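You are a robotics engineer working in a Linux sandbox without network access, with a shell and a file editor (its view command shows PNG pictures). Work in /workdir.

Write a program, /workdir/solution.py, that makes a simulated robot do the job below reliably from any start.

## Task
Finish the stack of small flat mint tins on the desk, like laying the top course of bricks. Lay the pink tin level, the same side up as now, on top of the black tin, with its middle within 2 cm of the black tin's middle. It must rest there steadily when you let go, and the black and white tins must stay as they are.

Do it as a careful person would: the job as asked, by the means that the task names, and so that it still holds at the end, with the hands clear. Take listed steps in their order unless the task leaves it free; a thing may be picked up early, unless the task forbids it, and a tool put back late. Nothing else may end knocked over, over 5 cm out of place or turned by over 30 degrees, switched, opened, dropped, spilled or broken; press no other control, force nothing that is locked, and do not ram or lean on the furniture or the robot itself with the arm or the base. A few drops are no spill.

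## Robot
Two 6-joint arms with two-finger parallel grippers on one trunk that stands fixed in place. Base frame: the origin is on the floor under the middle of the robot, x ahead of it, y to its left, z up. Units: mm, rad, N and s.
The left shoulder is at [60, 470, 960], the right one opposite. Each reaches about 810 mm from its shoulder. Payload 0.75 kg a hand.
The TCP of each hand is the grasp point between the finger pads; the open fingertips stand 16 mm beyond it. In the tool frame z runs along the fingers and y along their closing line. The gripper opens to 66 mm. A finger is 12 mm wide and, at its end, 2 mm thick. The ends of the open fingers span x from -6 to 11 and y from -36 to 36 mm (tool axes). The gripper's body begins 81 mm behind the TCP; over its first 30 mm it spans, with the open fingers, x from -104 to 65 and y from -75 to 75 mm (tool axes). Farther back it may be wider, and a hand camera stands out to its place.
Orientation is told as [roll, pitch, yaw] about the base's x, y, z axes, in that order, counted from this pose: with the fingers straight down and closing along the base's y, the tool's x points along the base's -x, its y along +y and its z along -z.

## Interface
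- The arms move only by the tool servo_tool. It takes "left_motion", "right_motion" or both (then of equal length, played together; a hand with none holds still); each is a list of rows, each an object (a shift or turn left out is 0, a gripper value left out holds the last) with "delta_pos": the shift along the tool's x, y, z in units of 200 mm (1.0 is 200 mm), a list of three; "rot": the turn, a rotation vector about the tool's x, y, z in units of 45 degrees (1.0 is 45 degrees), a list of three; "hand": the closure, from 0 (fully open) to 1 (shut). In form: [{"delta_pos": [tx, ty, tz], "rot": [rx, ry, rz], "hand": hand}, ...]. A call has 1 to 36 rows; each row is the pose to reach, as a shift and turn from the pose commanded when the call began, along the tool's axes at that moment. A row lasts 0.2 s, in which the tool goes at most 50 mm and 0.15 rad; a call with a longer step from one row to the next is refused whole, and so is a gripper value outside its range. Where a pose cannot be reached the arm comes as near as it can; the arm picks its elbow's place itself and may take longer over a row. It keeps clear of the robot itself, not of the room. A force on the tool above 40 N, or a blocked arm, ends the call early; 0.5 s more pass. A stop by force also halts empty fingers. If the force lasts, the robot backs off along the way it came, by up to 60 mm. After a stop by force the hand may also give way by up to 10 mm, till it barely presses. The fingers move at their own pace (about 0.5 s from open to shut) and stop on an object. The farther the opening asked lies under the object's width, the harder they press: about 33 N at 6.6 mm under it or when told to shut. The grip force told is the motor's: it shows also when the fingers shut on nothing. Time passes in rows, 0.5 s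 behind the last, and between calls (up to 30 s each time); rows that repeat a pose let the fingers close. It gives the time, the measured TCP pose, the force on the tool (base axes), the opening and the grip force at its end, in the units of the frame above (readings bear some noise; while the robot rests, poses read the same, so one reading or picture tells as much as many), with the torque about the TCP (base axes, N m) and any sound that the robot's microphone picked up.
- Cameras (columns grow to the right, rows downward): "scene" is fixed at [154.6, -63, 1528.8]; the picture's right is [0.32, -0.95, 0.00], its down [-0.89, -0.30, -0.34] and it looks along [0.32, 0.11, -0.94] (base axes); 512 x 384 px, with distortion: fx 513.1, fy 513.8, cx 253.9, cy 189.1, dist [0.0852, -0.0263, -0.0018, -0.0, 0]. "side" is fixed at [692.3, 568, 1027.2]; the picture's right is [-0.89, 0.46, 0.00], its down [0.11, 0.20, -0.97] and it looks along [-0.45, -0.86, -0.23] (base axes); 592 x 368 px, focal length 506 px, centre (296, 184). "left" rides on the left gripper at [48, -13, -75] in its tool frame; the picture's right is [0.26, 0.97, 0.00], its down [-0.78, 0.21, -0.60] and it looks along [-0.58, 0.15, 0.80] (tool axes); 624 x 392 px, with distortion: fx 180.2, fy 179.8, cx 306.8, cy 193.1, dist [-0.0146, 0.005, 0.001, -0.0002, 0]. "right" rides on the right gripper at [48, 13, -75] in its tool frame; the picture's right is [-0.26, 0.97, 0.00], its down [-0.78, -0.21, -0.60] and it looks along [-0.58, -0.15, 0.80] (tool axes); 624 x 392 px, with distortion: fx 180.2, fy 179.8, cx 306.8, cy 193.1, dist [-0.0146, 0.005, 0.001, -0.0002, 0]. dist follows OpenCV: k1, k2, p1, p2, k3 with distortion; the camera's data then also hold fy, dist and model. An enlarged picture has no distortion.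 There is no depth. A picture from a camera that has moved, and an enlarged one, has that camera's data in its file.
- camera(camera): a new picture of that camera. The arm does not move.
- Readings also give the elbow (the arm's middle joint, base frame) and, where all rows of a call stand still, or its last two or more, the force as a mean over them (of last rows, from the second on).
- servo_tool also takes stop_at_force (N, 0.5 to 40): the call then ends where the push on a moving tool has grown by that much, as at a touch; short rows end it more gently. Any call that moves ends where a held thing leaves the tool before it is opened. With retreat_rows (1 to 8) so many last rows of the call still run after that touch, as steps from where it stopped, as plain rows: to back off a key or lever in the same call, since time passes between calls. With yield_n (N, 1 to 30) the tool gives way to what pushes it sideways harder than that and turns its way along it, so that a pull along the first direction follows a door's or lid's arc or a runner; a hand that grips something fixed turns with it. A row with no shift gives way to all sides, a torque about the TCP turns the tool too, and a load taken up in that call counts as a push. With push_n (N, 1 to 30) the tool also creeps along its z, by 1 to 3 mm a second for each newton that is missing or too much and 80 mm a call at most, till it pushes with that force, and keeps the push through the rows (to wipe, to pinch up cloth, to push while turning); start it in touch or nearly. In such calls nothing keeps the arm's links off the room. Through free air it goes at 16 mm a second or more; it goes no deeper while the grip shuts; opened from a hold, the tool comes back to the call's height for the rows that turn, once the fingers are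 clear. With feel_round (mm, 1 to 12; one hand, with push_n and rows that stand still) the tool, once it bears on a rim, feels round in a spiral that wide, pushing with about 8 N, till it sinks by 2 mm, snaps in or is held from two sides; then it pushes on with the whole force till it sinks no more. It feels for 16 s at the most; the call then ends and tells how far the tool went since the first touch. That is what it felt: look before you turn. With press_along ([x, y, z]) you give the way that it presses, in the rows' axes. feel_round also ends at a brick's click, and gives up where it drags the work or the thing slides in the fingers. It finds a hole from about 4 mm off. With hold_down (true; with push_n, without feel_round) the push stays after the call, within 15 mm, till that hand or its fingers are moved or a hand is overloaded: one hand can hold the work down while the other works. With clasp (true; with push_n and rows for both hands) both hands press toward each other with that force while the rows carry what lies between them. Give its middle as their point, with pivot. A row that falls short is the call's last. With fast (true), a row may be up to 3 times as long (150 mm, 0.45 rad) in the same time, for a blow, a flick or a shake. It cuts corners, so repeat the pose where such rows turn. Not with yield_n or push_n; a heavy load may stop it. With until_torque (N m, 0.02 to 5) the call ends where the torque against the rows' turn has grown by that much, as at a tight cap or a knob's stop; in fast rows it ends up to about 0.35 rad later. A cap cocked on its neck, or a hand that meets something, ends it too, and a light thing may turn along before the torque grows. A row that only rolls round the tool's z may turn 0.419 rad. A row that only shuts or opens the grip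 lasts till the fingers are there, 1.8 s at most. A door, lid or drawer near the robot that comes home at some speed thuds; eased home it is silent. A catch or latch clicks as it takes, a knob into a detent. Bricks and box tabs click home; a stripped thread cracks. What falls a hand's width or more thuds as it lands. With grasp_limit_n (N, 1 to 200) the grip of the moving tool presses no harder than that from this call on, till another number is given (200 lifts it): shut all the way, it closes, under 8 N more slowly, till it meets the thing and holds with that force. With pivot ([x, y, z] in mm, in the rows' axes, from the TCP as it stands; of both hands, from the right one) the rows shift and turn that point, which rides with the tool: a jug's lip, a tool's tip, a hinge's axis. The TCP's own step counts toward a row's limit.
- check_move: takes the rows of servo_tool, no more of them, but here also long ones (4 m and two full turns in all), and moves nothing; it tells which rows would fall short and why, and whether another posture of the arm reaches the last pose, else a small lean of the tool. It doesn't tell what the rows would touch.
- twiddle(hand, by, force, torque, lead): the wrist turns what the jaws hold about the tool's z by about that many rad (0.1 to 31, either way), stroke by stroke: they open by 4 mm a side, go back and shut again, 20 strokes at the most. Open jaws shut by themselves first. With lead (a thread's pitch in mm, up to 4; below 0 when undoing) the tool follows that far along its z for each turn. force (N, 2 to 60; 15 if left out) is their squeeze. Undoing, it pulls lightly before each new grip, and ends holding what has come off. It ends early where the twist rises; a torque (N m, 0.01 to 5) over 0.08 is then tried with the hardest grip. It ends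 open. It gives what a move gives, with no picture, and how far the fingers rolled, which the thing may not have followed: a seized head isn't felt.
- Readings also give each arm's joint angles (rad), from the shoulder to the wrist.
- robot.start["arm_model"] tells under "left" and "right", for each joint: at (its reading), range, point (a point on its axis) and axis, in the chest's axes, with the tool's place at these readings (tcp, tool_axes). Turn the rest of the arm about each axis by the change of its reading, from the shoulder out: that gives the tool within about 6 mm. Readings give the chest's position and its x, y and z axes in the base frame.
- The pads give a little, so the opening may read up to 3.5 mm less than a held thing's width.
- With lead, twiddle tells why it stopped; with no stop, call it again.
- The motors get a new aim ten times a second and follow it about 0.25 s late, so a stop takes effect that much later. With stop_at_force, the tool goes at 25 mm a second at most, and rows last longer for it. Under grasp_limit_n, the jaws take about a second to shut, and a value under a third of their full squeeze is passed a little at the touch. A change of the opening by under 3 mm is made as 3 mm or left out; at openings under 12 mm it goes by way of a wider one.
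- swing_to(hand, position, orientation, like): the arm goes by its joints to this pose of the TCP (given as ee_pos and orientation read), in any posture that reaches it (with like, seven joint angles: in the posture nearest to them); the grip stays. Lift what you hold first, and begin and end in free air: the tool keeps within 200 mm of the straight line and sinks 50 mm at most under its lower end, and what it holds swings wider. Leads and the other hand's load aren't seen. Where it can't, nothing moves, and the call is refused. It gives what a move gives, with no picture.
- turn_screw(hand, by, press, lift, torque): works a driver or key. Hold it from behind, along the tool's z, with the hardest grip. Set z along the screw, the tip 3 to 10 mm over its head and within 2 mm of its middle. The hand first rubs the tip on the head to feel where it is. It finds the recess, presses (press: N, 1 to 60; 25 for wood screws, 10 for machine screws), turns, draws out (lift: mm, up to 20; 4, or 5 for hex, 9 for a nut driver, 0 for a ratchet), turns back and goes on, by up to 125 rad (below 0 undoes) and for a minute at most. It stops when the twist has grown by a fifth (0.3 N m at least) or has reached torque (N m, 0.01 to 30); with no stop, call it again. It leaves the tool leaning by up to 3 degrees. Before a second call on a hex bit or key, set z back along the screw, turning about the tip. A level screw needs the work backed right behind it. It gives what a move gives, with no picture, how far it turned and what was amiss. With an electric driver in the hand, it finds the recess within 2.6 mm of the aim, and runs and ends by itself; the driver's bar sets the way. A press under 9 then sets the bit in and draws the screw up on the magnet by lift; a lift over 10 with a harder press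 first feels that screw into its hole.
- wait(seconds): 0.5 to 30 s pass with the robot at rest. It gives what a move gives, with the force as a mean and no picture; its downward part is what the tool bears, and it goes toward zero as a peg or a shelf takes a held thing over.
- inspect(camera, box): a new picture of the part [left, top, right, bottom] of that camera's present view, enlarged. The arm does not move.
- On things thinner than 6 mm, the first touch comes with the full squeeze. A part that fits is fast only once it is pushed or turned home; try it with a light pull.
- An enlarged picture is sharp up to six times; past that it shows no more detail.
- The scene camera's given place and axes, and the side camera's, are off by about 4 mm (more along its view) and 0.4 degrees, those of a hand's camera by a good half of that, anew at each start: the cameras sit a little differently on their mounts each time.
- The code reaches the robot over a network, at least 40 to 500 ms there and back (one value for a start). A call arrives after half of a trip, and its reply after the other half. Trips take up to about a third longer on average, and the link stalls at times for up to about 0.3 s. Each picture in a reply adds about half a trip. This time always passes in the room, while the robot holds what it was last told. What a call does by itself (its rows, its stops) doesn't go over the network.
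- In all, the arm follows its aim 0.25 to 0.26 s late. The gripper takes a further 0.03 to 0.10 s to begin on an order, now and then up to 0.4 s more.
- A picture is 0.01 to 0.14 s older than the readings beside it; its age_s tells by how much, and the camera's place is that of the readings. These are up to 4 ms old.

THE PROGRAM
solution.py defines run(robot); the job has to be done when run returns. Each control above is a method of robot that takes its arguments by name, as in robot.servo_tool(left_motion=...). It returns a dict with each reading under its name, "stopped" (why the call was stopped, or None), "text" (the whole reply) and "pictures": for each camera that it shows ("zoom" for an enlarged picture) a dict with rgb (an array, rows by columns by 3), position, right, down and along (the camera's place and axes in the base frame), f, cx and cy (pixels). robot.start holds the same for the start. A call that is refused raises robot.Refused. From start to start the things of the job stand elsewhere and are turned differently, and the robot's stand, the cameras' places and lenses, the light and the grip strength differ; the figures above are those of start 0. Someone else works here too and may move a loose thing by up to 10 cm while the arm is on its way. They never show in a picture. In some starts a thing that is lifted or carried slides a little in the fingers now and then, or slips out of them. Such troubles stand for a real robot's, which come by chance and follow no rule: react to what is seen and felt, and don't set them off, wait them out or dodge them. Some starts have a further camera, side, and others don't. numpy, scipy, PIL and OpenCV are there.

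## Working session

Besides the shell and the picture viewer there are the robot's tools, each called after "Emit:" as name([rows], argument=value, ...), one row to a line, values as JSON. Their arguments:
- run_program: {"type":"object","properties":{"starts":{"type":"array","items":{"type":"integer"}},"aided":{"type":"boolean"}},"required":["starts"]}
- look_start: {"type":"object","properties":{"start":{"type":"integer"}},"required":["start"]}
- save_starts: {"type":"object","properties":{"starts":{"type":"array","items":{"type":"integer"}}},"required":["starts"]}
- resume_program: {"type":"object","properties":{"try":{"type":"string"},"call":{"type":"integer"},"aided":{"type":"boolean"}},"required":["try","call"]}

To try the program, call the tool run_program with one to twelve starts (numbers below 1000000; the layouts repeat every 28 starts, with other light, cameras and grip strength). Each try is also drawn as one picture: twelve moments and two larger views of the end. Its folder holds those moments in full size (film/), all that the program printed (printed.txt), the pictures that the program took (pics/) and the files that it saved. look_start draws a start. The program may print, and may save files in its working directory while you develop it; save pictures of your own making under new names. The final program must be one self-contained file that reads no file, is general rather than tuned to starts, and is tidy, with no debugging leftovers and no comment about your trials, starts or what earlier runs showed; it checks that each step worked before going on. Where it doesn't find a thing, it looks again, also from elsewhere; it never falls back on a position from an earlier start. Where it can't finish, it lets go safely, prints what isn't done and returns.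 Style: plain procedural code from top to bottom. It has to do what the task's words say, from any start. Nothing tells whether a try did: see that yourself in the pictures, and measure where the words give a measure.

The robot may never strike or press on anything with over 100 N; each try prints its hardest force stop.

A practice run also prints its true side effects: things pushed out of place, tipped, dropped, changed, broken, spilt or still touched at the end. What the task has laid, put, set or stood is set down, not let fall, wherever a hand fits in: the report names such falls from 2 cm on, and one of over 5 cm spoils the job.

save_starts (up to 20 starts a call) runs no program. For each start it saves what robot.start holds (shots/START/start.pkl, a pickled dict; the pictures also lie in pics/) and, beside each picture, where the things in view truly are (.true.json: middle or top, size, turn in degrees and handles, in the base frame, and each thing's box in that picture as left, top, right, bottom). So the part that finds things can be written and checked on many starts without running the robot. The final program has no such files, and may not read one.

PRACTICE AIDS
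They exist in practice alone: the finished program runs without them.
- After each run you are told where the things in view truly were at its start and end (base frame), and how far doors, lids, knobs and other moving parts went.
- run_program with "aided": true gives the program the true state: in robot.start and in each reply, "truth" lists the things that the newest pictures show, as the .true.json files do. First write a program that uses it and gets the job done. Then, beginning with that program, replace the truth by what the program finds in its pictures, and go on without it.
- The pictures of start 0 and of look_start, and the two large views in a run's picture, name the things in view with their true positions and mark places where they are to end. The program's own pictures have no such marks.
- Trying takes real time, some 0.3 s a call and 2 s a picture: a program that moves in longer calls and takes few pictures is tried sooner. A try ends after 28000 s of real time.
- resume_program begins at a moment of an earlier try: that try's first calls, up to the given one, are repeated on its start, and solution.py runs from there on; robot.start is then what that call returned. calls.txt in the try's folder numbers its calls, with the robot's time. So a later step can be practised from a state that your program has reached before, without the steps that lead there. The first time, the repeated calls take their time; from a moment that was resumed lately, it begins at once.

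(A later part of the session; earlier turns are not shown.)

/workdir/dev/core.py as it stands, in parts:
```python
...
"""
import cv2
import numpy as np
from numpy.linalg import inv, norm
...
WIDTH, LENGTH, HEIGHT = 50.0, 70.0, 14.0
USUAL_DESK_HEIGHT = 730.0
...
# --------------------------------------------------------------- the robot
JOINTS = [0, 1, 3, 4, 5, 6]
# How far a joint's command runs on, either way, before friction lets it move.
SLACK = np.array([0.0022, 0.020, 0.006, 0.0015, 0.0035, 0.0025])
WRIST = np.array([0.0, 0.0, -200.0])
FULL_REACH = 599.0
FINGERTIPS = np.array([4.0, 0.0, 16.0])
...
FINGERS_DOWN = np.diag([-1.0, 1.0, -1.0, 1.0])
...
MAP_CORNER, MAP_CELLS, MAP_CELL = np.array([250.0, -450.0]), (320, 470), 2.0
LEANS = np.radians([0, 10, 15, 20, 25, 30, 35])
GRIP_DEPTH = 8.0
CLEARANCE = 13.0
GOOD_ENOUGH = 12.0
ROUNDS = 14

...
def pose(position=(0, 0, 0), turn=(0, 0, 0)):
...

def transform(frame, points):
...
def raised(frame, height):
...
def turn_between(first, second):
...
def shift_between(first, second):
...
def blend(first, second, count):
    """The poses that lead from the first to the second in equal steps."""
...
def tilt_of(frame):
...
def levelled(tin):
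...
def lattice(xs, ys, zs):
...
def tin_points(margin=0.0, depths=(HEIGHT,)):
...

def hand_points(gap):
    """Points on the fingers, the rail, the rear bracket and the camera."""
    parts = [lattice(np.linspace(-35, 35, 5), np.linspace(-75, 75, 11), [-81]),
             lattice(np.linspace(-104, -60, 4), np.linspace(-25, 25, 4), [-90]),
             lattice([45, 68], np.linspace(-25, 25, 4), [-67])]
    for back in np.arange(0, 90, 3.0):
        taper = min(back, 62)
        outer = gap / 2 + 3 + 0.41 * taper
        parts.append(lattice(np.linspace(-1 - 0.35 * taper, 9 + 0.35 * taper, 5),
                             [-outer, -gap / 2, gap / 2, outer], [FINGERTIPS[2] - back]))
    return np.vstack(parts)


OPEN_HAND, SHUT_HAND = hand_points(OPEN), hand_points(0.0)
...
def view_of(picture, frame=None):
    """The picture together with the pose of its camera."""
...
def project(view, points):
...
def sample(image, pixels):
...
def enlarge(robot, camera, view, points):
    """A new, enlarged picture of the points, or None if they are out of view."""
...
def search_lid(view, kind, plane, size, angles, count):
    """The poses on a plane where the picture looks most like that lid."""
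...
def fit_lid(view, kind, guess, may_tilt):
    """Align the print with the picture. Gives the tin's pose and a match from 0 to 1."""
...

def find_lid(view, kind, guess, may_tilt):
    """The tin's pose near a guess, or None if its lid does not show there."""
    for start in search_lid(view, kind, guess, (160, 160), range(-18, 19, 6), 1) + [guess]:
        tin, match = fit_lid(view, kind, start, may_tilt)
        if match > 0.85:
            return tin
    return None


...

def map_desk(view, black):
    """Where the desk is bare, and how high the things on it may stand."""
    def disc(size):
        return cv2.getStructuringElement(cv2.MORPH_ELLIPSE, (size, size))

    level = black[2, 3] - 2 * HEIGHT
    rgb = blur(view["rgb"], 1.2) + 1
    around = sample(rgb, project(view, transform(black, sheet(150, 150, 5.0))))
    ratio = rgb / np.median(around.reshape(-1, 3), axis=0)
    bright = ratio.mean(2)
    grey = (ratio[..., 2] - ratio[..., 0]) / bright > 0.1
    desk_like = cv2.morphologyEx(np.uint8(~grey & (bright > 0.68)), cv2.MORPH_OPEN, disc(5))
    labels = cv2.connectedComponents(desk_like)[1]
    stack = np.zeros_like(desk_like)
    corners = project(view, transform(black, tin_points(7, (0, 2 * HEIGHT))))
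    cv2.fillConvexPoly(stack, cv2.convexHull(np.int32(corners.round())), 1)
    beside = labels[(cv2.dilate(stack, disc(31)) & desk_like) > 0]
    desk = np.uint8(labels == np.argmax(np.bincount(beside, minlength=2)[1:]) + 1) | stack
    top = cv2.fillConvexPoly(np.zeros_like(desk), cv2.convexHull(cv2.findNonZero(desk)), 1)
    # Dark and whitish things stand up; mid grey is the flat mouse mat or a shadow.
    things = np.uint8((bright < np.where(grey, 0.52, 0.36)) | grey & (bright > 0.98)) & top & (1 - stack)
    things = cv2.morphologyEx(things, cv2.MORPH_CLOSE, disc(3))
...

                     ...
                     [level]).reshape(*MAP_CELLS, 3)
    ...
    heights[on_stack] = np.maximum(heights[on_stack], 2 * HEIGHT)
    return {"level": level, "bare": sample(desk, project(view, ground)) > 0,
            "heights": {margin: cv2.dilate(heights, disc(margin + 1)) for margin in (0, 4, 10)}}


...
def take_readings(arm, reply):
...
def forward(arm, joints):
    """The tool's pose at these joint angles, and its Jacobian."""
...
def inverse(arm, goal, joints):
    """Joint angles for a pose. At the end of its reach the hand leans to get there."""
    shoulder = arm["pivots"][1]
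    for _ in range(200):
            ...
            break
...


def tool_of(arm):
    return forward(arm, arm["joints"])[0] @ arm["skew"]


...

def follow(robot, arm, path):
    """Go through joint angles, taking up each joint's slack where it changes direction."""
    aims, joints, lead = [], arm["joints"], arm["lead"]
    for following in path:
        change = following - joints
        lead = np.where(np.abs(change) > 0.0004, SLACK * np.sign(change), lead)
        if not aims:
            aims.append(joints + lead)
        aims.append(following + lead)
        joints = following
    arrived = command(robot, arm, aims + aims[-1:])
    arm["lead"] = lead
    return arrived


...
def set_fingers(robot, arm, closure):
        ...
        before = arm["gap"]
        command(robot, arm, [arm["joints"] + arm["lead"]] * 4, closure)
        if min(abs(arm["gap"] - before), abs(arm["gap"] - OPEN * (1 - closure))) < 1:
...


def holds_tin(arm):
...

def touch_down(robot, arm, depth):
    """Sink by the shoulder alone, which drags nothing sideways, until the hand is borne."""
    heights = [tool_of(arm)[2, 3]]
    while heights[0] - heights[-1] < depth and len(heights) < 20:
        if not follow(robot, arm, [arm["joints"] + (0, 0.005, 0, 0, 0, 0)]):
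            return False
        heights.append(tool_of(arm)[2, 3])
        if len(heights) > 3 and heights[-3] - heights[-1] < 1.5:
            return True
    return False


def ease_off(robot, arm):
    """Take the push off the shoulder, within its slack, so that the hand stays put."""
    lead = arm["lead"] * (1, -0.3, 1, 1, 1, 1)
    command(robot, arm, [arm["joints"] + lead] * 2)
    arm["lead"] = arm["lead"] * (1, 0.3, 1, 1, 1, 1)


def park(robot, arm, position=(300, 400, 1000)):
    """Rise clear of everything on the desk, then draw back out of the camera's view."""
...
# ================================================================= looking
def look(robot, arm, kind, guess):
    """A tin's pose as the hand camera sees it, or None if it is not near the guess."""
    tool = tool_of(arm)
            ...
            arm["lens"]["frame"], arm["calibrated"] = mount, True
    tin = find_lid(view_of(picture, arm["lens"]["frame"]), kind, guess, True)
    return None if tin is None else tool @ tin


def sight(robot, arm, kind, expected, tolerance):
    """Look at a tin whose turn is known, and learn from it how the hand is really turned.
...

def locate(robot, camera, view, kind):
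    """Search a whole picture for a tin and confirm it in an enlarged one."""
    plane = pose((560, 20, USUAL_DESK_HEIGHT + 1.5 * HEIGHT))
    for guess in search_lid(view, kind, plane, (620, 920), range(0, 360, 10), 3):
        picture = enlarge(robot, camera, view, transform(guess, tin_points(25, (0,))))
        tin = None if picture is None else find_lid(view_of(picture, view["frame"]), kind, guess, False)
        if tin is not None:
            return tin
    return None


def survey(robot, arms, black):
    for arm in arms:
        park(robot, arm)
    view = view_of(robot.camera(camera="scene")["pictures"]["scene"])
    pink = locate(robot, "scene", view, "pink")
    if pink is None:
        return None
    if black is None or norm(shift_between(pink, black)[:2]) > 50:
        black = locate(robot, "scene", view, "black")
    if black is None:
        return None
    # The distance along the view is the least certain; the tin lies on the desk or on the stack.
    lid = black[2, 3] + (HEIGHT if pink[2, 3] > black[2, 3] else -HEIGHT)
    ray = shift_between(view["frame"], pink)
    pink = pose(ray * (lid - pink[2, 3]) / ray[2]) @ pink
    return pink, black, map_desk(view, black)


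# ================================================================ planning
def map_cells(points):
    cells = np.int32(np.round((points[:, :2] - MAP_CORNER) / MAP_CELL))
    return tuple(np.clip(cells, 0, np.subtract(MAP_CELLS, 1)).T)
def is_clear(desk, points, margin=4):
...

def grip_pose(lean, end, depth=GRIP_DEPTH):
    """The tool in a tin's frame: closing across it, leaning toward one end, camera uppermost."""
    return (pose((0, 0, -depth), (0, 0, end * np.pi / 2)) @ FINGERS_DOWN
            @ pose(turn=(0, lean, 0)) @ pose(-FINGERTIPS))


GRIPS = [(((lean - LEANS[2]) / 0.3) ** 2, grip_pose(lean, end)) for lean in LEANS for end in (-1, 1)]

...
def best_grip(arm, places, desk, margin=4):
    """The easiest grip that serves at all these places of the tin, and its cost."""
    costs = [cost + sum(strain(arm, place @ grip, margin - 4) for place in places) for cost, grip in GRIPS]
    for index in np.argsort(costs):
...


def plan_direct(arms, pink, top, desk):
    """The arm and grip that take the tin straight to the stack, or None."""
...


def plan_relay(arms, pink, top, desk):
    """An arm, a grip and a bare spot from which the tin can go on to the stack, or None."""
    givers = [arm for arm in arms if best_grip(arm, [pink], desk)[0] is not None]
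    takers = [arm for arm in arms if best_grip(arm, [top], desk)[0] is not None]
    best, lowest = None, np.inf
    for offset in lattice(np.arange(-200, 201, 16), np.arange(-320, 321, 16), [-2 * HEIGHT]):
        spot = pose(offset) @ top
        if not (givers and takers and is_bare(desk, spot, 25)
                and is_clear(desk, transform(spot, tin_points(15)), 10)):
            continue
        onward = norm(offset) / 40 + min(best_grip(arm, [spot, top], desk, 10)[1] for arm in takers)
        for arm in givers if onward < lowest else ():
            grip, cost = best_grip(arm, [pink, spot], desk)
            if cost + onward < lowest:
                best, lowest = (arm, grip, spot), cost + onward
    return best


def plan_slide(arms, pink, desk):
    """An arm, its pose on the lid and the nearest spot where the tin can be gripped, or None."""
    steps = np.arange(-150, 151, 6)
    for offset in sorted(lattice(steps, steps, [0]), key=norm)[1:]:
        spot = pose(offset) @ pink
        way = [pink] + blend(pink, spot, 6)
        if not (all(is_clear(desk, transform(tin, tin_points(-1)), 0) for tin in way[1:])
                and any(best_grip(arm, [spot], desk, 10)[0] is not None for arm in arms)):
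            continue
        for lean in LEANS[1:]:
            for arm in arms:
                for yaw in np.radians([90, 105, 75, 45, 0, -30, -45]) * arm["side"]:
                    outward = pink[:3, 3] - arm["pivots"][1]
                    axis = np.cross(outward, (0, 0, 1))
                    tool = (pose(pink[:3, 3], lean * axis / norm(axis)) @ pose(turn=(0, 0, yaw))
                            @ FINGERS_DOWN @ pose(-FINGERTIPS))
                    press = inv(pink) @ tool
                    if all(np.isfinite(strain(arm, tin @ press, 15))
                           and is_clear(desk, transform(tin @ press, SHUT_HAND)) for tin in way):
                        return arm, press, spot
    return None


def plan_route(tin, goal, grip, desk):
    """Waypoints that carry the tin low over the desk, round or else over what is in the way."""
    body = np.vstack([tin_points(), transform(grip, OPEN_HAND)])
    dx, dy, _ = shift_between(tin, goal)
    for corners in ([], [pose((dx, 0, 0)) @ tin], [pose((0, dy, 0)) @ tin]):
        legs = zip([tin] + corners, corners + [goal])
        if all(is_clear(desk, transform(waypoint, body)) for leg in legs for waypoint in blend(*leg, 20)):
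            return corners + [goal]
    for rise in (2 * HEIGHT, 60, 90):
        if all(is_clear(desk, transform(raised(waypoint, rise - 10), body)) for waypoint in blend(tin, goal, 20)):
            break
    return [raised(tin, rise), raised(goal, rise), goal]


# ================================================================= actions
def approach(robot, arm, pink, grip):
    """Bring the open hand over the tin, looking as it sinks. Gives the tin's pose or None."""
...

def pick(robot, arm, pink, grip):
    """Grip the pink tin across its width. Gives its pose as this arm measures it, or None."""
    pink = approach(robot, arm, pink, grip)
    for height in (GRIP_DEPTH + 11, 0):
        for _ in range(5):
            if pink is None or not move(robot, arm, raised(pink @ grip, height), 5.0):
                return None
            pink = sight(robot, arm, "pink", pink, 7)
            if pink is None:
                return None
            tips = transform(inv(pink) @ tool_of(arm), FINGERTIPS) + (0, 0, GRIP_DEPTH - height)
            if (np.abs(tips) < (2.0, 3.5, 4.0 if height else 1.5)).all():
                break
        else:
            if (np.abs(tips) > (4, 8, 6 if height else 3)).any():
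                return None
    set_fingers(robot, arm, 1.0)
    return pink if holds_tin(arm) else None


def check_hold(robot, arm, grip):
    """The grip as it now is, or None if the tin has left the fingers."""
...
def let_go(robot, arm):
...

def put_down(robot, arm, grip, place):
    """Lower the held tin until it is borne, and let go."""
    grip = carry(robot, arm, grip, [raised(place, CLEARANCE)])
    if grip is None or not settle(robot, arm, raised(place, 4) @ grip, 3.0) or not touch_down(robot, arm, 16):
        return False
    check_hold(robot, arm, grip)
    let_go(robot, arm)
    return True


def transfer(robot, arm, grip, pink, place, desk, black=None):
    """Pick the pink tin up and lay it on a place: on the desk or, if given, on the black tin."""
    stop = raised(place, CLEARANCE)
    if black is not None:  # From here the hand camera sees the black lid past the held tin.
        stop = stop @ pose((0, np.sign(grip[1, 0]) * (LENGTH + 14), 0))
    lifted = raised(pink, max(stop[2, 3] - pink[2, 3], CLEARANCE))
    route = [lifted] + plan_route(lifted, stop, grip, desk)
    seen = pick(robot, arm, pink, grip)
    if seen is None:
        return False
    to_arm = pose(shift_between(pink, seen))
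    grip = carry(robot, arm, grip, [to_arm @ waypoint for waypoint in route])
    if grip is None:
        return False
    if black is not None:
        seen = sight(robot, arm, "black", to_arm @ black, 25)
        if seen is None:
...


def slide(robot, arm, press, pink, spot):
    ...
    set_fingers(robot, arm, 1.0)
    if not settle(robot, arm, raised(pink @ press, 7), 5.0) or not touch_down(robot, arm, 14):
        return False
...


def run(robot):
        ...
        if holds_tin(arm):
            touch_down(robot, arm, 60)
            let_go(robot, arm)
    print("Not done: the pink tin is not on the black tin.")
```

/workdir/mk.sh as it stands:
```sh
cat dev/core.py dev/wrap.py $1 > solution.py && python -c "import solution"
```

```bash
cd /workdir && cp dev/core.py dev/core_v1.py && cat > dev/ed.py <<'E'
import re
def load(): return open('dev/core.py').read()
def put(name,text):
    s=load(); m=re.search(r'^def '+name+r'\(.*?(?=\n\n\n|\Z)',s,re.S|re.M); assert m,name
    s=s[:m.start()]+text.strip('\n')+s[m.end():]
    s=re.sub(r'\n{4,}','\n\n\n',s)
    open('dev/core.py','w').write(s.rstrip('\n')+'\n')
def sub(a,b,n=1):
    s=load(); assert s.count(a)==n,(a,s.count(a)); open('dev/core.py','w').write(s.replace(a,b))
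E
cat > /tmp/e.py <<'E'
exec(open('dev/ed.py').read())
sub("FULL_REACH = 599.0","EASY_REACH, FULL_REACH = 550.0, 592.0")
sub("LEANS = np.radians([0, 10, 15, 20, 25, 30, 35])\n","LEANS = np.radians([-25, -10, 0, 10, 15, 20, 25, 30, 35, 45, 55, 65])\nBEST_LEAN = np.radians(15)\n")
sub("CLEARANCE = 13.0\n","CLEARANCE = 13.0\nCARRY_HEIGHT = 24.0\n")
put('hand_points','''
def hand_points(gap):
    """Points on the fingers and, with room to spare, on the rail, the rear bracket and the camera."""
    parts = [lattice(np.linspace(-38, 38, 5), np.linspace(-78, 78, 11), [-71]),
             lattice(np.linspace(-108, -60, 4), np.linspace(-30, 30, 4), [-80]),
             lattice([45, 70], np.linspace(-30, 30, 4), [-57])]
    for back in np.arange(0, 90, 3.0):
        taper = min(back, 62)
        outer = gap / 2 + 3 + 0.41 * taper
        parts.append(lattice(np.linspace(-1 - 0.35 * taper, 9 + 0.35 * taper, 5),
                             [-outer, -gap / 2, gap / 2, outer], [FINGERTIPS[2] - back]))
    return np.vstack(parts)
''')
put('find_lid','''
def find_lid(view, kind, guess):
    """The tin's pose near a guess, or None if its lid does not show there."""
    for start in search_lid(view, kind, guess, (160, 160), range(-24, 25, 6), 1) + [guess]:
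        tin, match = fit_lid(view, kind, start, True)
        if match > 0.8:
            return tin
    return None
''')
sub('def map_desk(view, black):','def map_desk(view, pink, black):')
sub('''    stack = np.zeros_like(desk_like)
    corners = project(view, transform(black, tin_points(7, (0, 2 * HEIGHT))))
    cv2.fillConvexPoly(stack, cv2.convexHull(np.int32(corners.round())), 1)
    beside = labels[(cv2.dilate(stack, disc(31)) & desk_like) > 0]
    desk = np.uint8(labels == np.argmax(np.bincount(beside, minlength=2)[1:]) + 1) | stack
''','''    tins = np.zeros_like(desk_like)
    for tin in (pink, black):
        corners = project(view, transform(tin, tin_points(7, (0, tin[2, 3] - level))))
        cv2.fillConvexPoly(tins, cv2.convexHull(np.int32(corners.round())), 1)
    beside = labels[(cv2.dilate(tins, disc(31)) & desk_like) > 0]
    desk = np.uint8(labels == np.argmax(np.bincount(beside, minlength=2)[1:]) + 1) | tins
''')
sub('& top & (1 - stack)','& top & (1 - tins)')
sub('''"bare": sample(desk, project(view, ground)) > 0,''','''"bare": sample(desk, project(view, ground)), "top": sample(top, project(view, ground)),''')
put('command','''
def command(robot, arm, aims, lead, closure=None):
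    """Send the arm through joint commands that end with this lead. False if it was stopped."""
    origin = forward(arm, arm["joints"] + arm["lead"])[0]
    rows = []
    for aim in aims + 3 * aims[-1:]:
        tool = forward(arm, aim)[0]
        rows.append({"delta_pos": ((inv(origin) @ tool)[:3, 3] / 200).tolist(),
                     "rot": (turn_between(origin, tool) / (np.pi / 4)).tolist()})
        if closure is not None:
            rows[-1]["hand"] = closure
    reply = robot.servo_tool(**{arm["name"] + "_motion": rows})
    take_readings(arm, reply)
    arm["lead"] = 0 * lead if reply["stopped"] else lead
    return not reply["stopped"]
''')
put('follow','''
def follow(robot, arm, path):
    """Go through joint angles, taking up each joint's slack where it changes direction."""
    aims, joints, lead = [], arm["joints"], arm["lead"]
    for following in path:
        change, before = following - joints, lead
        lead = np.where(np.abs(change) > 0.0004, SLACK * np.sign(change), lead)
        if not aims or lead[SHOULDER] != before[SHOULDER]:
            aims.append(joints + lead)
        aims.append(following + lead)
        joints = following
    return command(robot, arm, aims, lead)
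''')
sub('JOINTS = [0, 1, 3, 4, 5, 6]\n','JOINTS = [0, 1, 3, 4, 5, 6]\nSHOULDER = 1\n')
put('move','''
def move(robot, arm, goal, step=22.0):
    """Move the tool along a straight line, so many mm a row. False if it was stopped."""
    goal = goal @ inv(arm["skew"])
    gap, stops = arm["gap"], 0
    for _ in range(8):
        tool = forward(arm, arm["joints"])[0]
        count = 1 + int(max(norm(shift_between(tool, goal)) / step, norm(turn_between(tool, goal)) / 0.09))
        path = [arm["joints"]]
        for waypoint in blend(tool, goal, count)[:26]:
            path.append(inverse(arm, waypoint, path[-1]))
        if not follow(robot, arm, path[1:]):
            # The elbow's friction alone can stop a stretched arm, so that gets a slower try.
            stretched = norm(reach_of(arm, tool_of(arm))) > EASY_REACH
            stops, step = stops + 1, step / 2
            if stops > 2 or not stretched or abs(arm["gap"] - gap) > 3:
                return False
        elif count < len(path):
            return True
    return False
''')
put('settle','''
def settle(robot, arm, goal, step, tolerance):
    """Move, and correct until the readings agree. False if the tool is not there."""
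    for _ in range(3):
        if not move(robot, arm, goal, step):
            return False
        if norm(shift_between(tool_of(arm), goal)) < tolerance:
            return True
    return norm(shift_between(tool_of(arm), goal)) < tolerance + 6
''')
sub('command(robot, arm, [arm["joints"] + arm["lead"]] * 4, closure)','command(robot, arm, [arm["joints"] + arm["lead"]], arm["lead"], closure)')
put('touch_down','''
def touch_down(robot, arm, depth):
    """Sink by the soft shoulder alone until it stalls. False if nothing bears the hand that far down."""
    lowest = tool_of(arm)[2, 3] - depth
    angles = []
    while tool_of(arm)[2, 3] > lowest:
        if not follow(robot, arm, [arm["joints"] + 0.005 * np.eye(6)[SHOULDER]]):
            return False
        angles.append(arm["joints"][SHOULDER])
        if len(angles) > 3 and angles[-1] - angles[-4] < 0.007:
            return True
    return False
''')
put('ease_off','''
def ease_off(robot, arm):
    """Take the push off the shoulder, within its slack, so that the hand stays put."""
    slack = np.eye(6)[SHOULDER] * arm["lead"]
    command(robot, arm, [arm["joints"] + arm["lead"] - 1.3 * slack], arm["lead"] - 0.8 * slack)
''')
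sub('''def tool_of(arm):''','''def reach_of(arm, tool):
    return transform(tool, WRIST) - arm["pivots"][SHOULDER]


def tool_of(arm):''')
sub('shoulder = arm["pivots"][1]','shoulder = arm["pivots"][SHOULDER]')
sub('kind, guess, True)\n    return None if','kind, guess)\n    return None if')
put('locate','''
def locate(robot, camera, view, kind):
    """Search a whole picture for a tin and confirm it in an enlarged one."""
    plane = pose((560, 20, USUAL_DESK_HEIGHT + 1.5 * HEIGHT))
    for guess in search_lid(view, kind, plane, (620, 920), range(0, 360, 10), 3):
        picture = enlarge(robot, camera, view, transform(guess, tin_points(25, (0,))))
        if picture is None:
            continue
        zoom = view_of(picture, view["frame"])
        tin = find_lid(zoom, kind, guess)
        if tin is not None:
            lies_flat = camera == "scene" and tilt_of(tin) < 10
            return fit_lid(zoom, kind, levelled(tin), False)[0] if lies_flat else tin
    return None


def scout(robot, arms, kind):
    """Search the desk with the hand cameras."""
    for x, y in ((500, 200), (480, 60), (620, 260)):
        for arm in arms:
            above = pose((x, arm["side"] * y, USUAL_DESK_HEIGHT + 170))
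            tin = None
            if move(robot, arm, above @ grip_pose(np.radians(35), arm["side"])):
                picture = robot.camera(camera=arm["name"])["pictures"][arm["name"]]
                tin = locate(robot, arm["name"], view_of(picture, tool_of(arm) @ arm["lens"]["frame"]), kind)
            if tin is not None and tilt_of(tin) < 14:
                tin = sight(robot, arm, kind, levelled(tin), 60)
            park(robot, arm)
            if tin is not None:
                return tin
    return None
''')
put('survey','''
def survey(robot, arms, last_black):
    """Clear the view and give both tins' poses and a map of the desk, or None."""
    for arm in arms:
        park(robot, arm)
    for retry in (False, True):
        view = view_of(robot.camera(camera="scene")["pictures"]["scene"])
        pink, black = locate(robot, "scene", view, "pink"), locate(robot, "scene", view, "black")
        if pink is None and retry:
            pink = scout(robot, arms, "pink")
        if pink is None:
            continue
        if black is None and last_black is not None and norm(shift_between(pink, last_black)) < LENGTH:
            black = last_black  # The pink tin covers its lid.
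        if black is None and retry:
            black = scout(robot, arms, "black")
        if black is None:
            continue
        # The distance along the view is the least certain; the tin rests on the desk or on the stack.
        gap = transform(pink, tin_points(-2))[:, 2].min() - black[2, 3]
        if gap < -HEIGHT or norm(shift_between(pink, black)[:2]) > WIDTH:
            gap += 2 * HEIGHT
        ray = shift_between(view["frame"], pink)
        pink = pose(-ray * gap / ray[2]) @ pink
        return pink, black, map_desk(view, pink, black)
    return None
''')
put('is_bare','''
def lies_within(area, tin, margin):
    return area[map_cells(transform(tin, tin_points(margin)))].all()
''')
sub('def grip_pose(lean, end, depth=GRIP_DEPTH):','def grip_pose(lean, end):')
sub('pose((0, 0, -depth), (0, 0, end','pose((0, 0, -GRIP_DEPTH), (0, 0, end')
sub('(lean - LEANS[2])','(lean - BEST_LEAN)')
put('strain','''
def strain(arm, tools, spare):
    """A cost that grows as the arm is stretched; infinite if it cannot go through these poses."""
    reach = np.array([reach_of(arm, tool) for tool in tools])
    rolls = [np.arctan2(-tool[0, 1], tool[1, 1]) for tool in tools] - np.arctan2(reach[:, 1], reach[:, 0])
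    reach = norm(reach, axis=1)
    if max(abs(rolls)) > 2.75 or np.ptp(rolls) > np.pi or min(reach) < 280 or max(reach) > FULL_REACH - spare:
        return np.inf
    return sum((np.maximum(reach - EASY_REACH, 0) / 18) ** 2)
''')
sub('cost + sum(strain(arm, place @ grip, margin - 4) for place in places)','cost + strain(arm, [place @ grip for place in places], margin)')
put('plan_direct','''
def stop_beside(arm, top):
    """Where the held tin pauses, so that the black lid shows between the fingers."""
    away = np.sign(transform(inv(top), arm["pivots"][SHOULDER]))
    return top @ pose((10 * away[0], -(LENGTH + 9) * away[1], CLEARANCE))


def plan_direct(arms, pink, top, desk):
    """The arm and grip that take the tin straight to the stack, or None."""
    options = [(arm, *best_grip(arm, [pink, stop_beside(arm, top), top], desk)) for arm in arms]
    arm, grip, _ = min(options, key=lambda option: option[2])
    return None if grip is None else (arm, grip)
''')
put('plan_relay','''
def plan_relay(arms, pink, top, desk):
    """An arm, a grip and a bare spot from which the tin can go on to the stack, or None."""
    givers = [arm for arm in arms if best_grip(arm, [pink], desk)[0] is not None]
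    takers = [arm for arm in arms if best_grip(arm, [top], desk)[0] is not None]
    best, lowest = None, np.inf
    for offset in lattice(np.arange(-200, 201, 16), np.arange(-320, 321, 16), [-2 * HEIGHT]):
        spot = pose(offset) @ top
        if not (givers and takers and lies_within(desk["bare"], spot, 25)
                and is_clear(desk, transform(spot, tin_points(15)), 10)):
            continue
        onward = norm(offset) / 40 + min(best_grip(arm, [spot, top], desk, 10)[1] for arm in takers)
        unturned = pose(shift_between(pink, spot) * (1, 1, 0)) @ pink
        for arm in givers if onward < lowest else ():
            for place, penalty in ((spot, 0), (unturned, 20 if tilt_of(pink) > 5 else np.inf)):
                grip, cost = best_grip(arm, [pink, place], desk)
                if cost + penalty + onward < lowest:
                    best, lowest = (arm, grip, place), cost + penalty + onward
    return best
''')
put('plan_slide','''
def plan_slide(arms, pink, desk):
    """An arm, its pose on the lid and the nearest spot where the tin can be gripped, or None."""
    presses = []
    for lean, yaw, arm in product(np.radians([15, 25, 35, 45]), np.radians([90, 110, 65, 30, 0, -40]), arms):
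        axis = np.cross(pink[:3, 3] - arm["pivots"][SHOULDER], (0, 0, 1))
        tool = (pose(pink[:3, 3], lean * axis / norm(axis)) @ pose(turn=(0, 0, yaw * arm["side"]))
                @ FINGERS_DOWN @ pose(-FINGERTIPS))
        cost = strain(arm, [tool], 4) + lean
        if np.isfinite(cost) and is_clear(desk, transform(raised(tool, 28), OPEN_HAND)):
            presses.append((cost, arm, inv(pink) @ tool))
    presses.sort(key=lambda press: press[0])
    steps = np.arange(-180, 181, 6)
    for offset in sorted(lattice(steps, steps, [0]), key=norm):
        spot = pose(offset) @ pink
        way = [pink] + blend(pink, spot, 6)
        if (norm(offset) > 15 and lies_within(desk["top"], spot, -8)
                and all(is_clear(desk, transform(tin, tin_points(-3)), 0) for tin in way[1:])
                and any(best_grip(arm, [spot], desk, 10)[0] is not None for arm in arms)):
            for _, arm, press in presses:
                tools = [tin @ press for tin in way]
                if np.isfinite(strain(arm, tools, 4)) and all(
                        is_clear(desk, transform(tool, SHUT_HAND)) for tool in tools):
                    return arm, press, spot
    return None
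''')
sub('import cv2\n','from itertools import product\n\nimport cv2\n')
put('plan_route','''
def plan_route(tin, goal, grip, desk):
    """Waypoints that carry the tin low over the desk, round or else over what is in the way."""
    body = np.vstack([tin_points(), transform(grip, OPEN_HAND)]) - (0, 0, 8)
    dx, dy, _ = shift_between(tin, goal)
    for height in (CARRY_HEIGHT, 2 * HEIGHT + CLEARANCE, 65, 100):
        lifted = raised(tin, max(desk["level"] + HEIGHT + height - tin[2, 3], CLEARANCE))
        for corner in ([], [(dx, 0, 0)], [(0, dy, 0)], [(dx, dy, 0)]):
            route = [lifted] + [pose(shift) @ lifted for shift in corner] + [goal]
            if all(is_clear(desk, transform(waypoint, body))
                   for leg in zip(route, route[1:]) for waypoint in blend(*leg, 20)[:-1]):
                return route
    return route
''')
put('pick','''
def pick(robot, arm, pink, grip):
    """Grip the pink tin across its width. Gives its pose as this arm measures it, or None."""
    pink = approach(robot, arm, pink, grip)
    for height, tolerance in ((GRIP_DEPTH + 11, (2.5, 5, 5)), (0, (4, 5, 1.6))):
        for leeway in (1, 1, 1.2, 1.6):
            if pink is None or not move(robot, arm, raised(pink @ grip, height), 5.0):
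                return None
            pink = sight(robot, arm, "pink", pink, 8)
            if pink is None:
                return None
            miss = transform(inv(raised(pink, height)) @ tool_of(arm), FINGERTIPS) + (0, 0, GRIP_DEPTH)
            if (np.abs(miss) < np.multiply(tolerance, leeway)).all():
                break
        else:
            return None
    set_fingers(robot, arm, 1.0)
    return pink if holds_tin(arm) else None
''')
put('carry','''
def carry(robot, arm, grip, waypoints, tolerance):
    """Take the held tin through these poses. Gives the grip at the end, or None."""
    for waypoint in waypoints:
        if grip is None or not settle(robot, arm, waypoint @ grip, 12.0, tolerance):
            return None
        grip = check_hold(robot, arm, grip)
    return grip
''')
put('put_down','''
def put_down(robot, arm, grip, place):
    """Lower the held tin until it is borne, and let go."""
    for _ in range(3):
        grip = carry(robot, arm, grip, [raised(place, CLEARANCE)], 4.0)
        if grip is None:
            return False
        if norm(shift_between(tool_of(arm) @ inv(grip), place)[:2]) < 5:
            break
    if not (settle(robot, arm, raised(place, 7) @ grip, 3.0, 3.0)
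            and move(robot, arm, raised(place, 1) @ grip, 2.0) and touch_down(robot, arm, 22)):
        return False
    check_hold(robot, arm, grip)
    let_go(robot, arm)
    return True
''')
put('transfer','''
def transfer(robot, arm, grip, pink, place, desk, black=None):
    """Pick the pink tin up and lay it on a place: on the desk or, if given, on the black tin."""
    route = plan_route(pink, raised(place, CARRY_HEIGHT) if black is None else stop_beside(arm, place), grip, desk)
    seen = pick(robot, arm, pink, grip)
    if seen is None:
        return False
    to_arm = pose(shift_between(pink, seen))
    grip = carry(robot, arm, grip, [to_arm @ waypoint for waypoint in route], 7.0)
    if grip is None:
        return False
    seen = None if black is None else sight(robot, arm, "black", to_arm @ black, 25)
    if seen is not None:
        to_arm = pose(shift_between(black, seen))
    return put_down(robot, arm, grip, to_arm @ place)
''')
sub('settle(robot, arm, raised(pink @ press, 7), 5.0) or not touch_down(robot, arm, 14)','settle(robot, arm, raised(pink @ press, 7), 5.0, 3.0) or not touch_down(robot, arm, 20)')
sub('''            touch_down(robot, arm, 60)
''','''            any(touch_down(robot, arm, 60) for _ in range(4))
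''')
E
python /tmp/e.py && sh mk.sh
```

```text
(no output)
```

Emit:
run_program(starts=[5,29,57,12,16,23], aided=true)

```text
start 5: the program ran to its end; ended at 165 s after 95 calls; force stops 0; side effects: none; picture: runs/007_start5/film.png
truly, at the start (base frame, mm): mint tin middle [602.0, 166.0, 732.0], turned 180.0 degrees; mint tin middle [530.0, -90.0, 746.0], turned 180.0 degrees; mint tin middle [530.0, -90.0, 732.0], turned 180.0 degrees; portable speaker volume dial middle [690.0, -19.0, 796.0], turned to 0.0 degrees (shut 0.0, open 180.0); portable speaker middle [730.0, -15.0, 754.0], turned -175.0 degrees; computer mouse middle [730.0, 250.0, 746.0], turned -160.0 degrees; portable speaker power button middle [790.0, -10.0, 786.0], slid to -0.0 (shut 0.0, open 2.0)
truly, at the end (base frame, mm): mint tin middle [526.0, -92.0, 760.0], turned -179.0 degrees; mint tin middle [530.0, -90.0, 746.0], turned -179.0 degrees; hair clip jaw middle [451.0, 610.0, 732.0], turned to -0.0 degrees (shut 0.0, open 30.0); hair clip middle [450.0, 610.0, 728.0], turned -150.0 degrees; drinking bottle middle [540.0, 650.0, 806.0], turned 180.0 degrees; cup lid middle [460.0, 770.0, 894.0], turned 180.0 degrees
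truly, parts that move: portable speaker volume dial turns from 0 (shut) to 180 (open) degrees: 0 at the start, 0 to 0 on the way, 0 at the end; portable speaker power button slides from 0 (shut) to 2 (open) mm: -0 at the start, -0 to -0 on the way, -0 at the end; hair clip jaw turns from 0 (shut) to 30 (open) degrees: -0 at the start, -0 to -0 on the way, -0 at the end; laptop lid turns from 0 (shut) to 115 (open) degrees: -0 at the start, -0 to -0 on the way, -0 at the end
Done: the pink tin lies on the black tin.

start 29: the program ran to its end; ended at 108 s after 59 calls; force stops 0; side effects: none; picture: runs/007_start29/film.png
truly, at the start (base frame, mm): mint tin middle [545.0, -66.0, 732.0], turned 180.0 degrees; mint tin middle [480.0, -90.0, 746.0], turned 180.0 degrees; mint tin middle [480.0, -90.0, 732.0], turned 180.0 degrees; portable speaker volume dial middle [640.0, -19.0, 796.0], turned to 0.0 degrees (shut 0.0, open 180.0); portable speaker middle [680.0, -15.0, 754.0], turned -175.0 degrees; portable speaker power button middle [740.0, -10.0, 786.0], slid to -0.0 (shut 0.0, open 2.0); computer mouse middle [680.0, 250.0, 746.0], turned -160.0 degrees
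truly, at the end (base frame, mm): mint tin middle [481.0, -90.0, 760.0], turned -180.0 degrees; mint tin middle [480.0, -90.0, 746.0], turned 180.0 degrees; bottle cap middle [490.0, 650.0, 876.0], turned 180.0 degrees; hair clip jaw middle [401.0, 610.0, 732.0], turned to -0.0 degrees (shut 0.0, open 30.0); hair clip middle [400.0, 610.0, 728.0], turned -150.0 degrees; drinking bottle middle [490.0, 650.0, 806.0], turned 180.0 degrees; cup lid middle [410.0, 770.0, 894.0], turned 180.0 degrees; takeaway cup middle [410.0, 770.0, 805.0], turned 180.0 degrees
truly, parts that move: portable speaker volume dial turns from 0 (shut) to 180 (open) degrees: 0 at the start, 0 to 0 on the way, 0 at the end; portable speaker power button slides from 0 (shut) to 2 (open) mm: -0 at the start, -0 to -0 on the way, -0 at the end; hair clip jaw turns from 0 (shut) to 30 (open) degrees: -0 at the start, -0 to -0 on the way, -0 at the end
Done: the pink tin lies on the black tin.

start 57: the program ran to its end; ended at 313 s after 137 calls; force stops 12, the hardest at 65 N; side effects: none; picture: runs/007_start57/film.png
truly, at the start (base frame, mm): mint tin middle [545.0, -66.0, 732.0], turned 180.0 degrees; mint tin middle [480.0, -90.0, 746.0], turned 180.0 degrees; mint tin middle [480.0, -90.0, 732.0], turned 180.0 degrees; portable speaker volume dial middle [640.0, -19.0, 796.0], turned to 0.0 degrees (shut 0.0, open 180.0); portable speaker middle [680.0, -15.0, 754.0], turned -175.0 degrees
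truly, at the end (base frame, mm): mint tin middle [482.0, -90.0, 760.0], turned -180.0 degrees; mint tin middle [481.0, -89.0, 746.0], turned 179.0 degrees; mint tin middle [480.0, -90.0, 732.0], turned 180.0 degrees; portable speaker volume dial middle [640.0, -19.0, 796.0], turned to 0.0 degrees (shut 0.0, open 180.0); portable speaker middle [680.0, -15.0, 754.0], turned -175.0 degrees; bottle cap middle [490.0, 650.0, 876.0], turned 180.0 degrees; hair clip jaw middle [401.0, 610.0, 732.0], turned to -0.0 degrees (shut 0.0, open 30.0); hair clip middle [400.0, 610.0, 728.0], turned -150.0 degrees; portable speaker power button middle [740.0, -10.0, 786.0], slid to -0.0 (shut 0.0, open 2.0); drinking bottle middle [490.0, 650.0, 806.0], turned 180.0 degrees; cup lid middle [410.0, 770.0, 894.0], turned 180.0 degrees; takeaway cup middle [410.0, 770.0, 805.0], turned 180.0 degrees
truly, parts that move: portable speaker volume dial turns from 0 (shut) to 180 (open) degrees: 0 at the start, 0 to 0 on the way, 0 at the end; hair clip jaw turns from 0 (shut) to 30 (open) degrees: -0 at the start, -0 to -0 on the way, -0 at the end; portable speaker power button slides from 0 (shut) to 2 (open) mm: -0 at the start, -0 to -0 on the way, -0 at the end
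Not done: the pink tin is not on the black tin.

start 12: the program ran to its end; ended at 123 s after 74 calls; force stops 0; side effects: none; picture: runs/007_start12/film.png
truly, at the start (base frame, mm): mint tin middle [541.0, 29.0, 732.0], turned 180.0 degrees; mint tin middle [480.0, -90.0, 746.0], turned 180.0 degrees; mint tin middle [480.0, -90.0, 732.0], turned 180.0 degrees; portable speaker volume dial middle [640.0, -19.0, 796.0], turned to 0.0 degrees (shut 0.0, open 180.0); portable speaker middle [680.0, -15.0, 754.0], turned -175.0 degrees; portable speaker power button middle [740.0, -10.0, 786.0], slid to -0.0 (shut 0.0, open 2.0); computer mouse middle [680.0, 250.0, 746.0], turned -160.0 degrees; mouse mat middle [690.0, 220.0, 726.0], turned -176.0 degrees
truly, at the end (base frame, mm): mint tin middle [481.0, -90.0, 760.0], turned 180.0 degrees; mint tin middle [480.0, -90.0, 746.0], turned 180.0 degrees; bottle cap middle [490.0, 650.0, 876.0], turned 180.0 degrees; hair clip jaw middle [401.0, 610.0, 732.0], turned to -0.0 degrees (shut 0.0, open 30.0); hair clip middle [400.0, 610.0, 728.0], turned -150.0 degrees; drinking bottle middle [490.0, 650.0, 806.0], turned 180.0 degrees; cup lid middle [410.0, 770.0, 894.0], turned 180.0 degrees; takeaway cup middle [410.0, 770.0, 805.0], turned 180.0 degrees
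truly, parts that move: portable speaker volume dial turns from 0 (shut) to 180 (open) degrees: 0 at the start, 0 to 0 on the way, 0 at the end; portable speaker power button slides from 0 (shut) to 2 (open) mm: -0 at the start, -0 to -0 on the way, -0 at the end; hair clip jaw turns from 0 (shut) to 30 (open) degrees: -0 at the start, -0 to -0 on the way, -0 at the end
Done: the pink tin lies on the black tin.

start 16: the program ran to its end; ended at 138 s after 76 calls; force stops 0; side effects: none; picture: runs/007_start16/film.png
truly, at the start (base frame, mm): mint tin middle [398.0, 138.0, 732.0], turned -180.0 degrees; mint tin middle [480.0, -90.0, 746.0], turned -180.0 degrees; mint tin middle [480.0, -90.0, 732.0], turned -180.0 degrees; portable speaker volume dial middle [640.0, -18.0, 796.0], turned to 0.0 degrees (shut 0.0, open 180.0)
truly, at the end (base frame, mm): mint tin middle [480.0, -89.0, 760.0], turned 179.0 degrees; mint tin middle [479.0, -89.0, 746.0], turned 180.0 degrees; bottle cap middle [490.0, 650.0, 876.0], turned 180.0 degrees; hair clip jaw middle [401.0, 610.0, 732.0], turned to -0.0 degrees (shut 0.0, open 30.0); hair clip middle [400.0, 610.0, 728.0], turned -150.0 degrees; drinking bottle middle [490.0, 650.0, 806.0], turned 180.0 degrees; cup lid middle [410.0, 770.0, 894.0], turned 180.0 degrees; takeaway cup middle [410.0, 770.0, 805.0], turned 180.0 degrees; mint tin middle [480.0, -90.0, 732.0], turned 180.0 degrees
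truly, parts that move: portable speaker volume dial turns from 0 (shut) to 180 (open) degrees: 0 at the start, 0 to 0 on the way, 0 at the end; hair clip jaw turns from 0 (shut) to 30 (open) degrees: -0 at the start, -0 to -0 on the way, -0 at the end; portable speaker power button slides from 0 (shut) to 2 (open) mm: -0 at the start, -0 to -0 on the way, -0 at the end
Done: the pink tin lies on the black tin.

start 23: the program ran to its end; ended at 76 s after 43 calls; force stops 0; side effects: none; picture: runs/007_start23/film.png
truly, at the start (base frame, mm): mint tin middle [499.0, 10.0, 732.0], turned 180.0 degrees; mint tin middle [480.0, -90.0, 746.0], turned 180.0 degrees; mint tin middle [480.0, -90.0, 732.0], turned 180.0 degrees; portable speaker volume dial middle [640.0, -19.0, 796.0], turned to 0.0 degrees (shut 0.0, open 180.0); portable speaker middle [680.0, -15.0, 754.0], turned -175.0 degrees; portable speaker power button middle [740.0, -10.0, 786.0], slid to -0.0 (shut 0.0, open 2.0); computer mouse middle [680.0, 250.0, 746.0], turned -160.0 degrees
truly, at the end (base frame, mm): mint tin middle [480.0, -90.0, 760.0], turned -179.0 degrees; mint tin middle [481.0, -89.0, 746.0], turned -180.0 degrees; bottle cap middle [490.0, 650.0, 876.0], turned 180.0 degrees; hair clip jaw middle [401.0, 610.0, 732.0], turned to -0.0 degrees (shut 0.0, open 30.0); hair clip middle [400.0, 610.0, 728.0], turned -150.0 degrees; drinking bottle middle [490.0, 650.0, 806.0], turned 180.0 degrees; cup lid middle [410.0, 770.0, 894.0], turned 180.0 degrees; takeaway cup middle [410.0, 770.0, 805.0], turned 180.0 degrees
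truly, parts that move: portable speaker volume dial turns from 0 (shut) to 180 (open) degrees: 0 at the start, 0 to 0 on the way, 0 at the end; portable speaker power button slides from 0 (shut) to 2 (open) mm: -0 at the start, -0 to -0 on the way, -0 at the end; hair clip jaw turns from 0 (shut) to 30 (open) degrees: -0 at the start, -0 to -0 on the way, -0 at the end
Done: the pink tin lies on the black tin.
```

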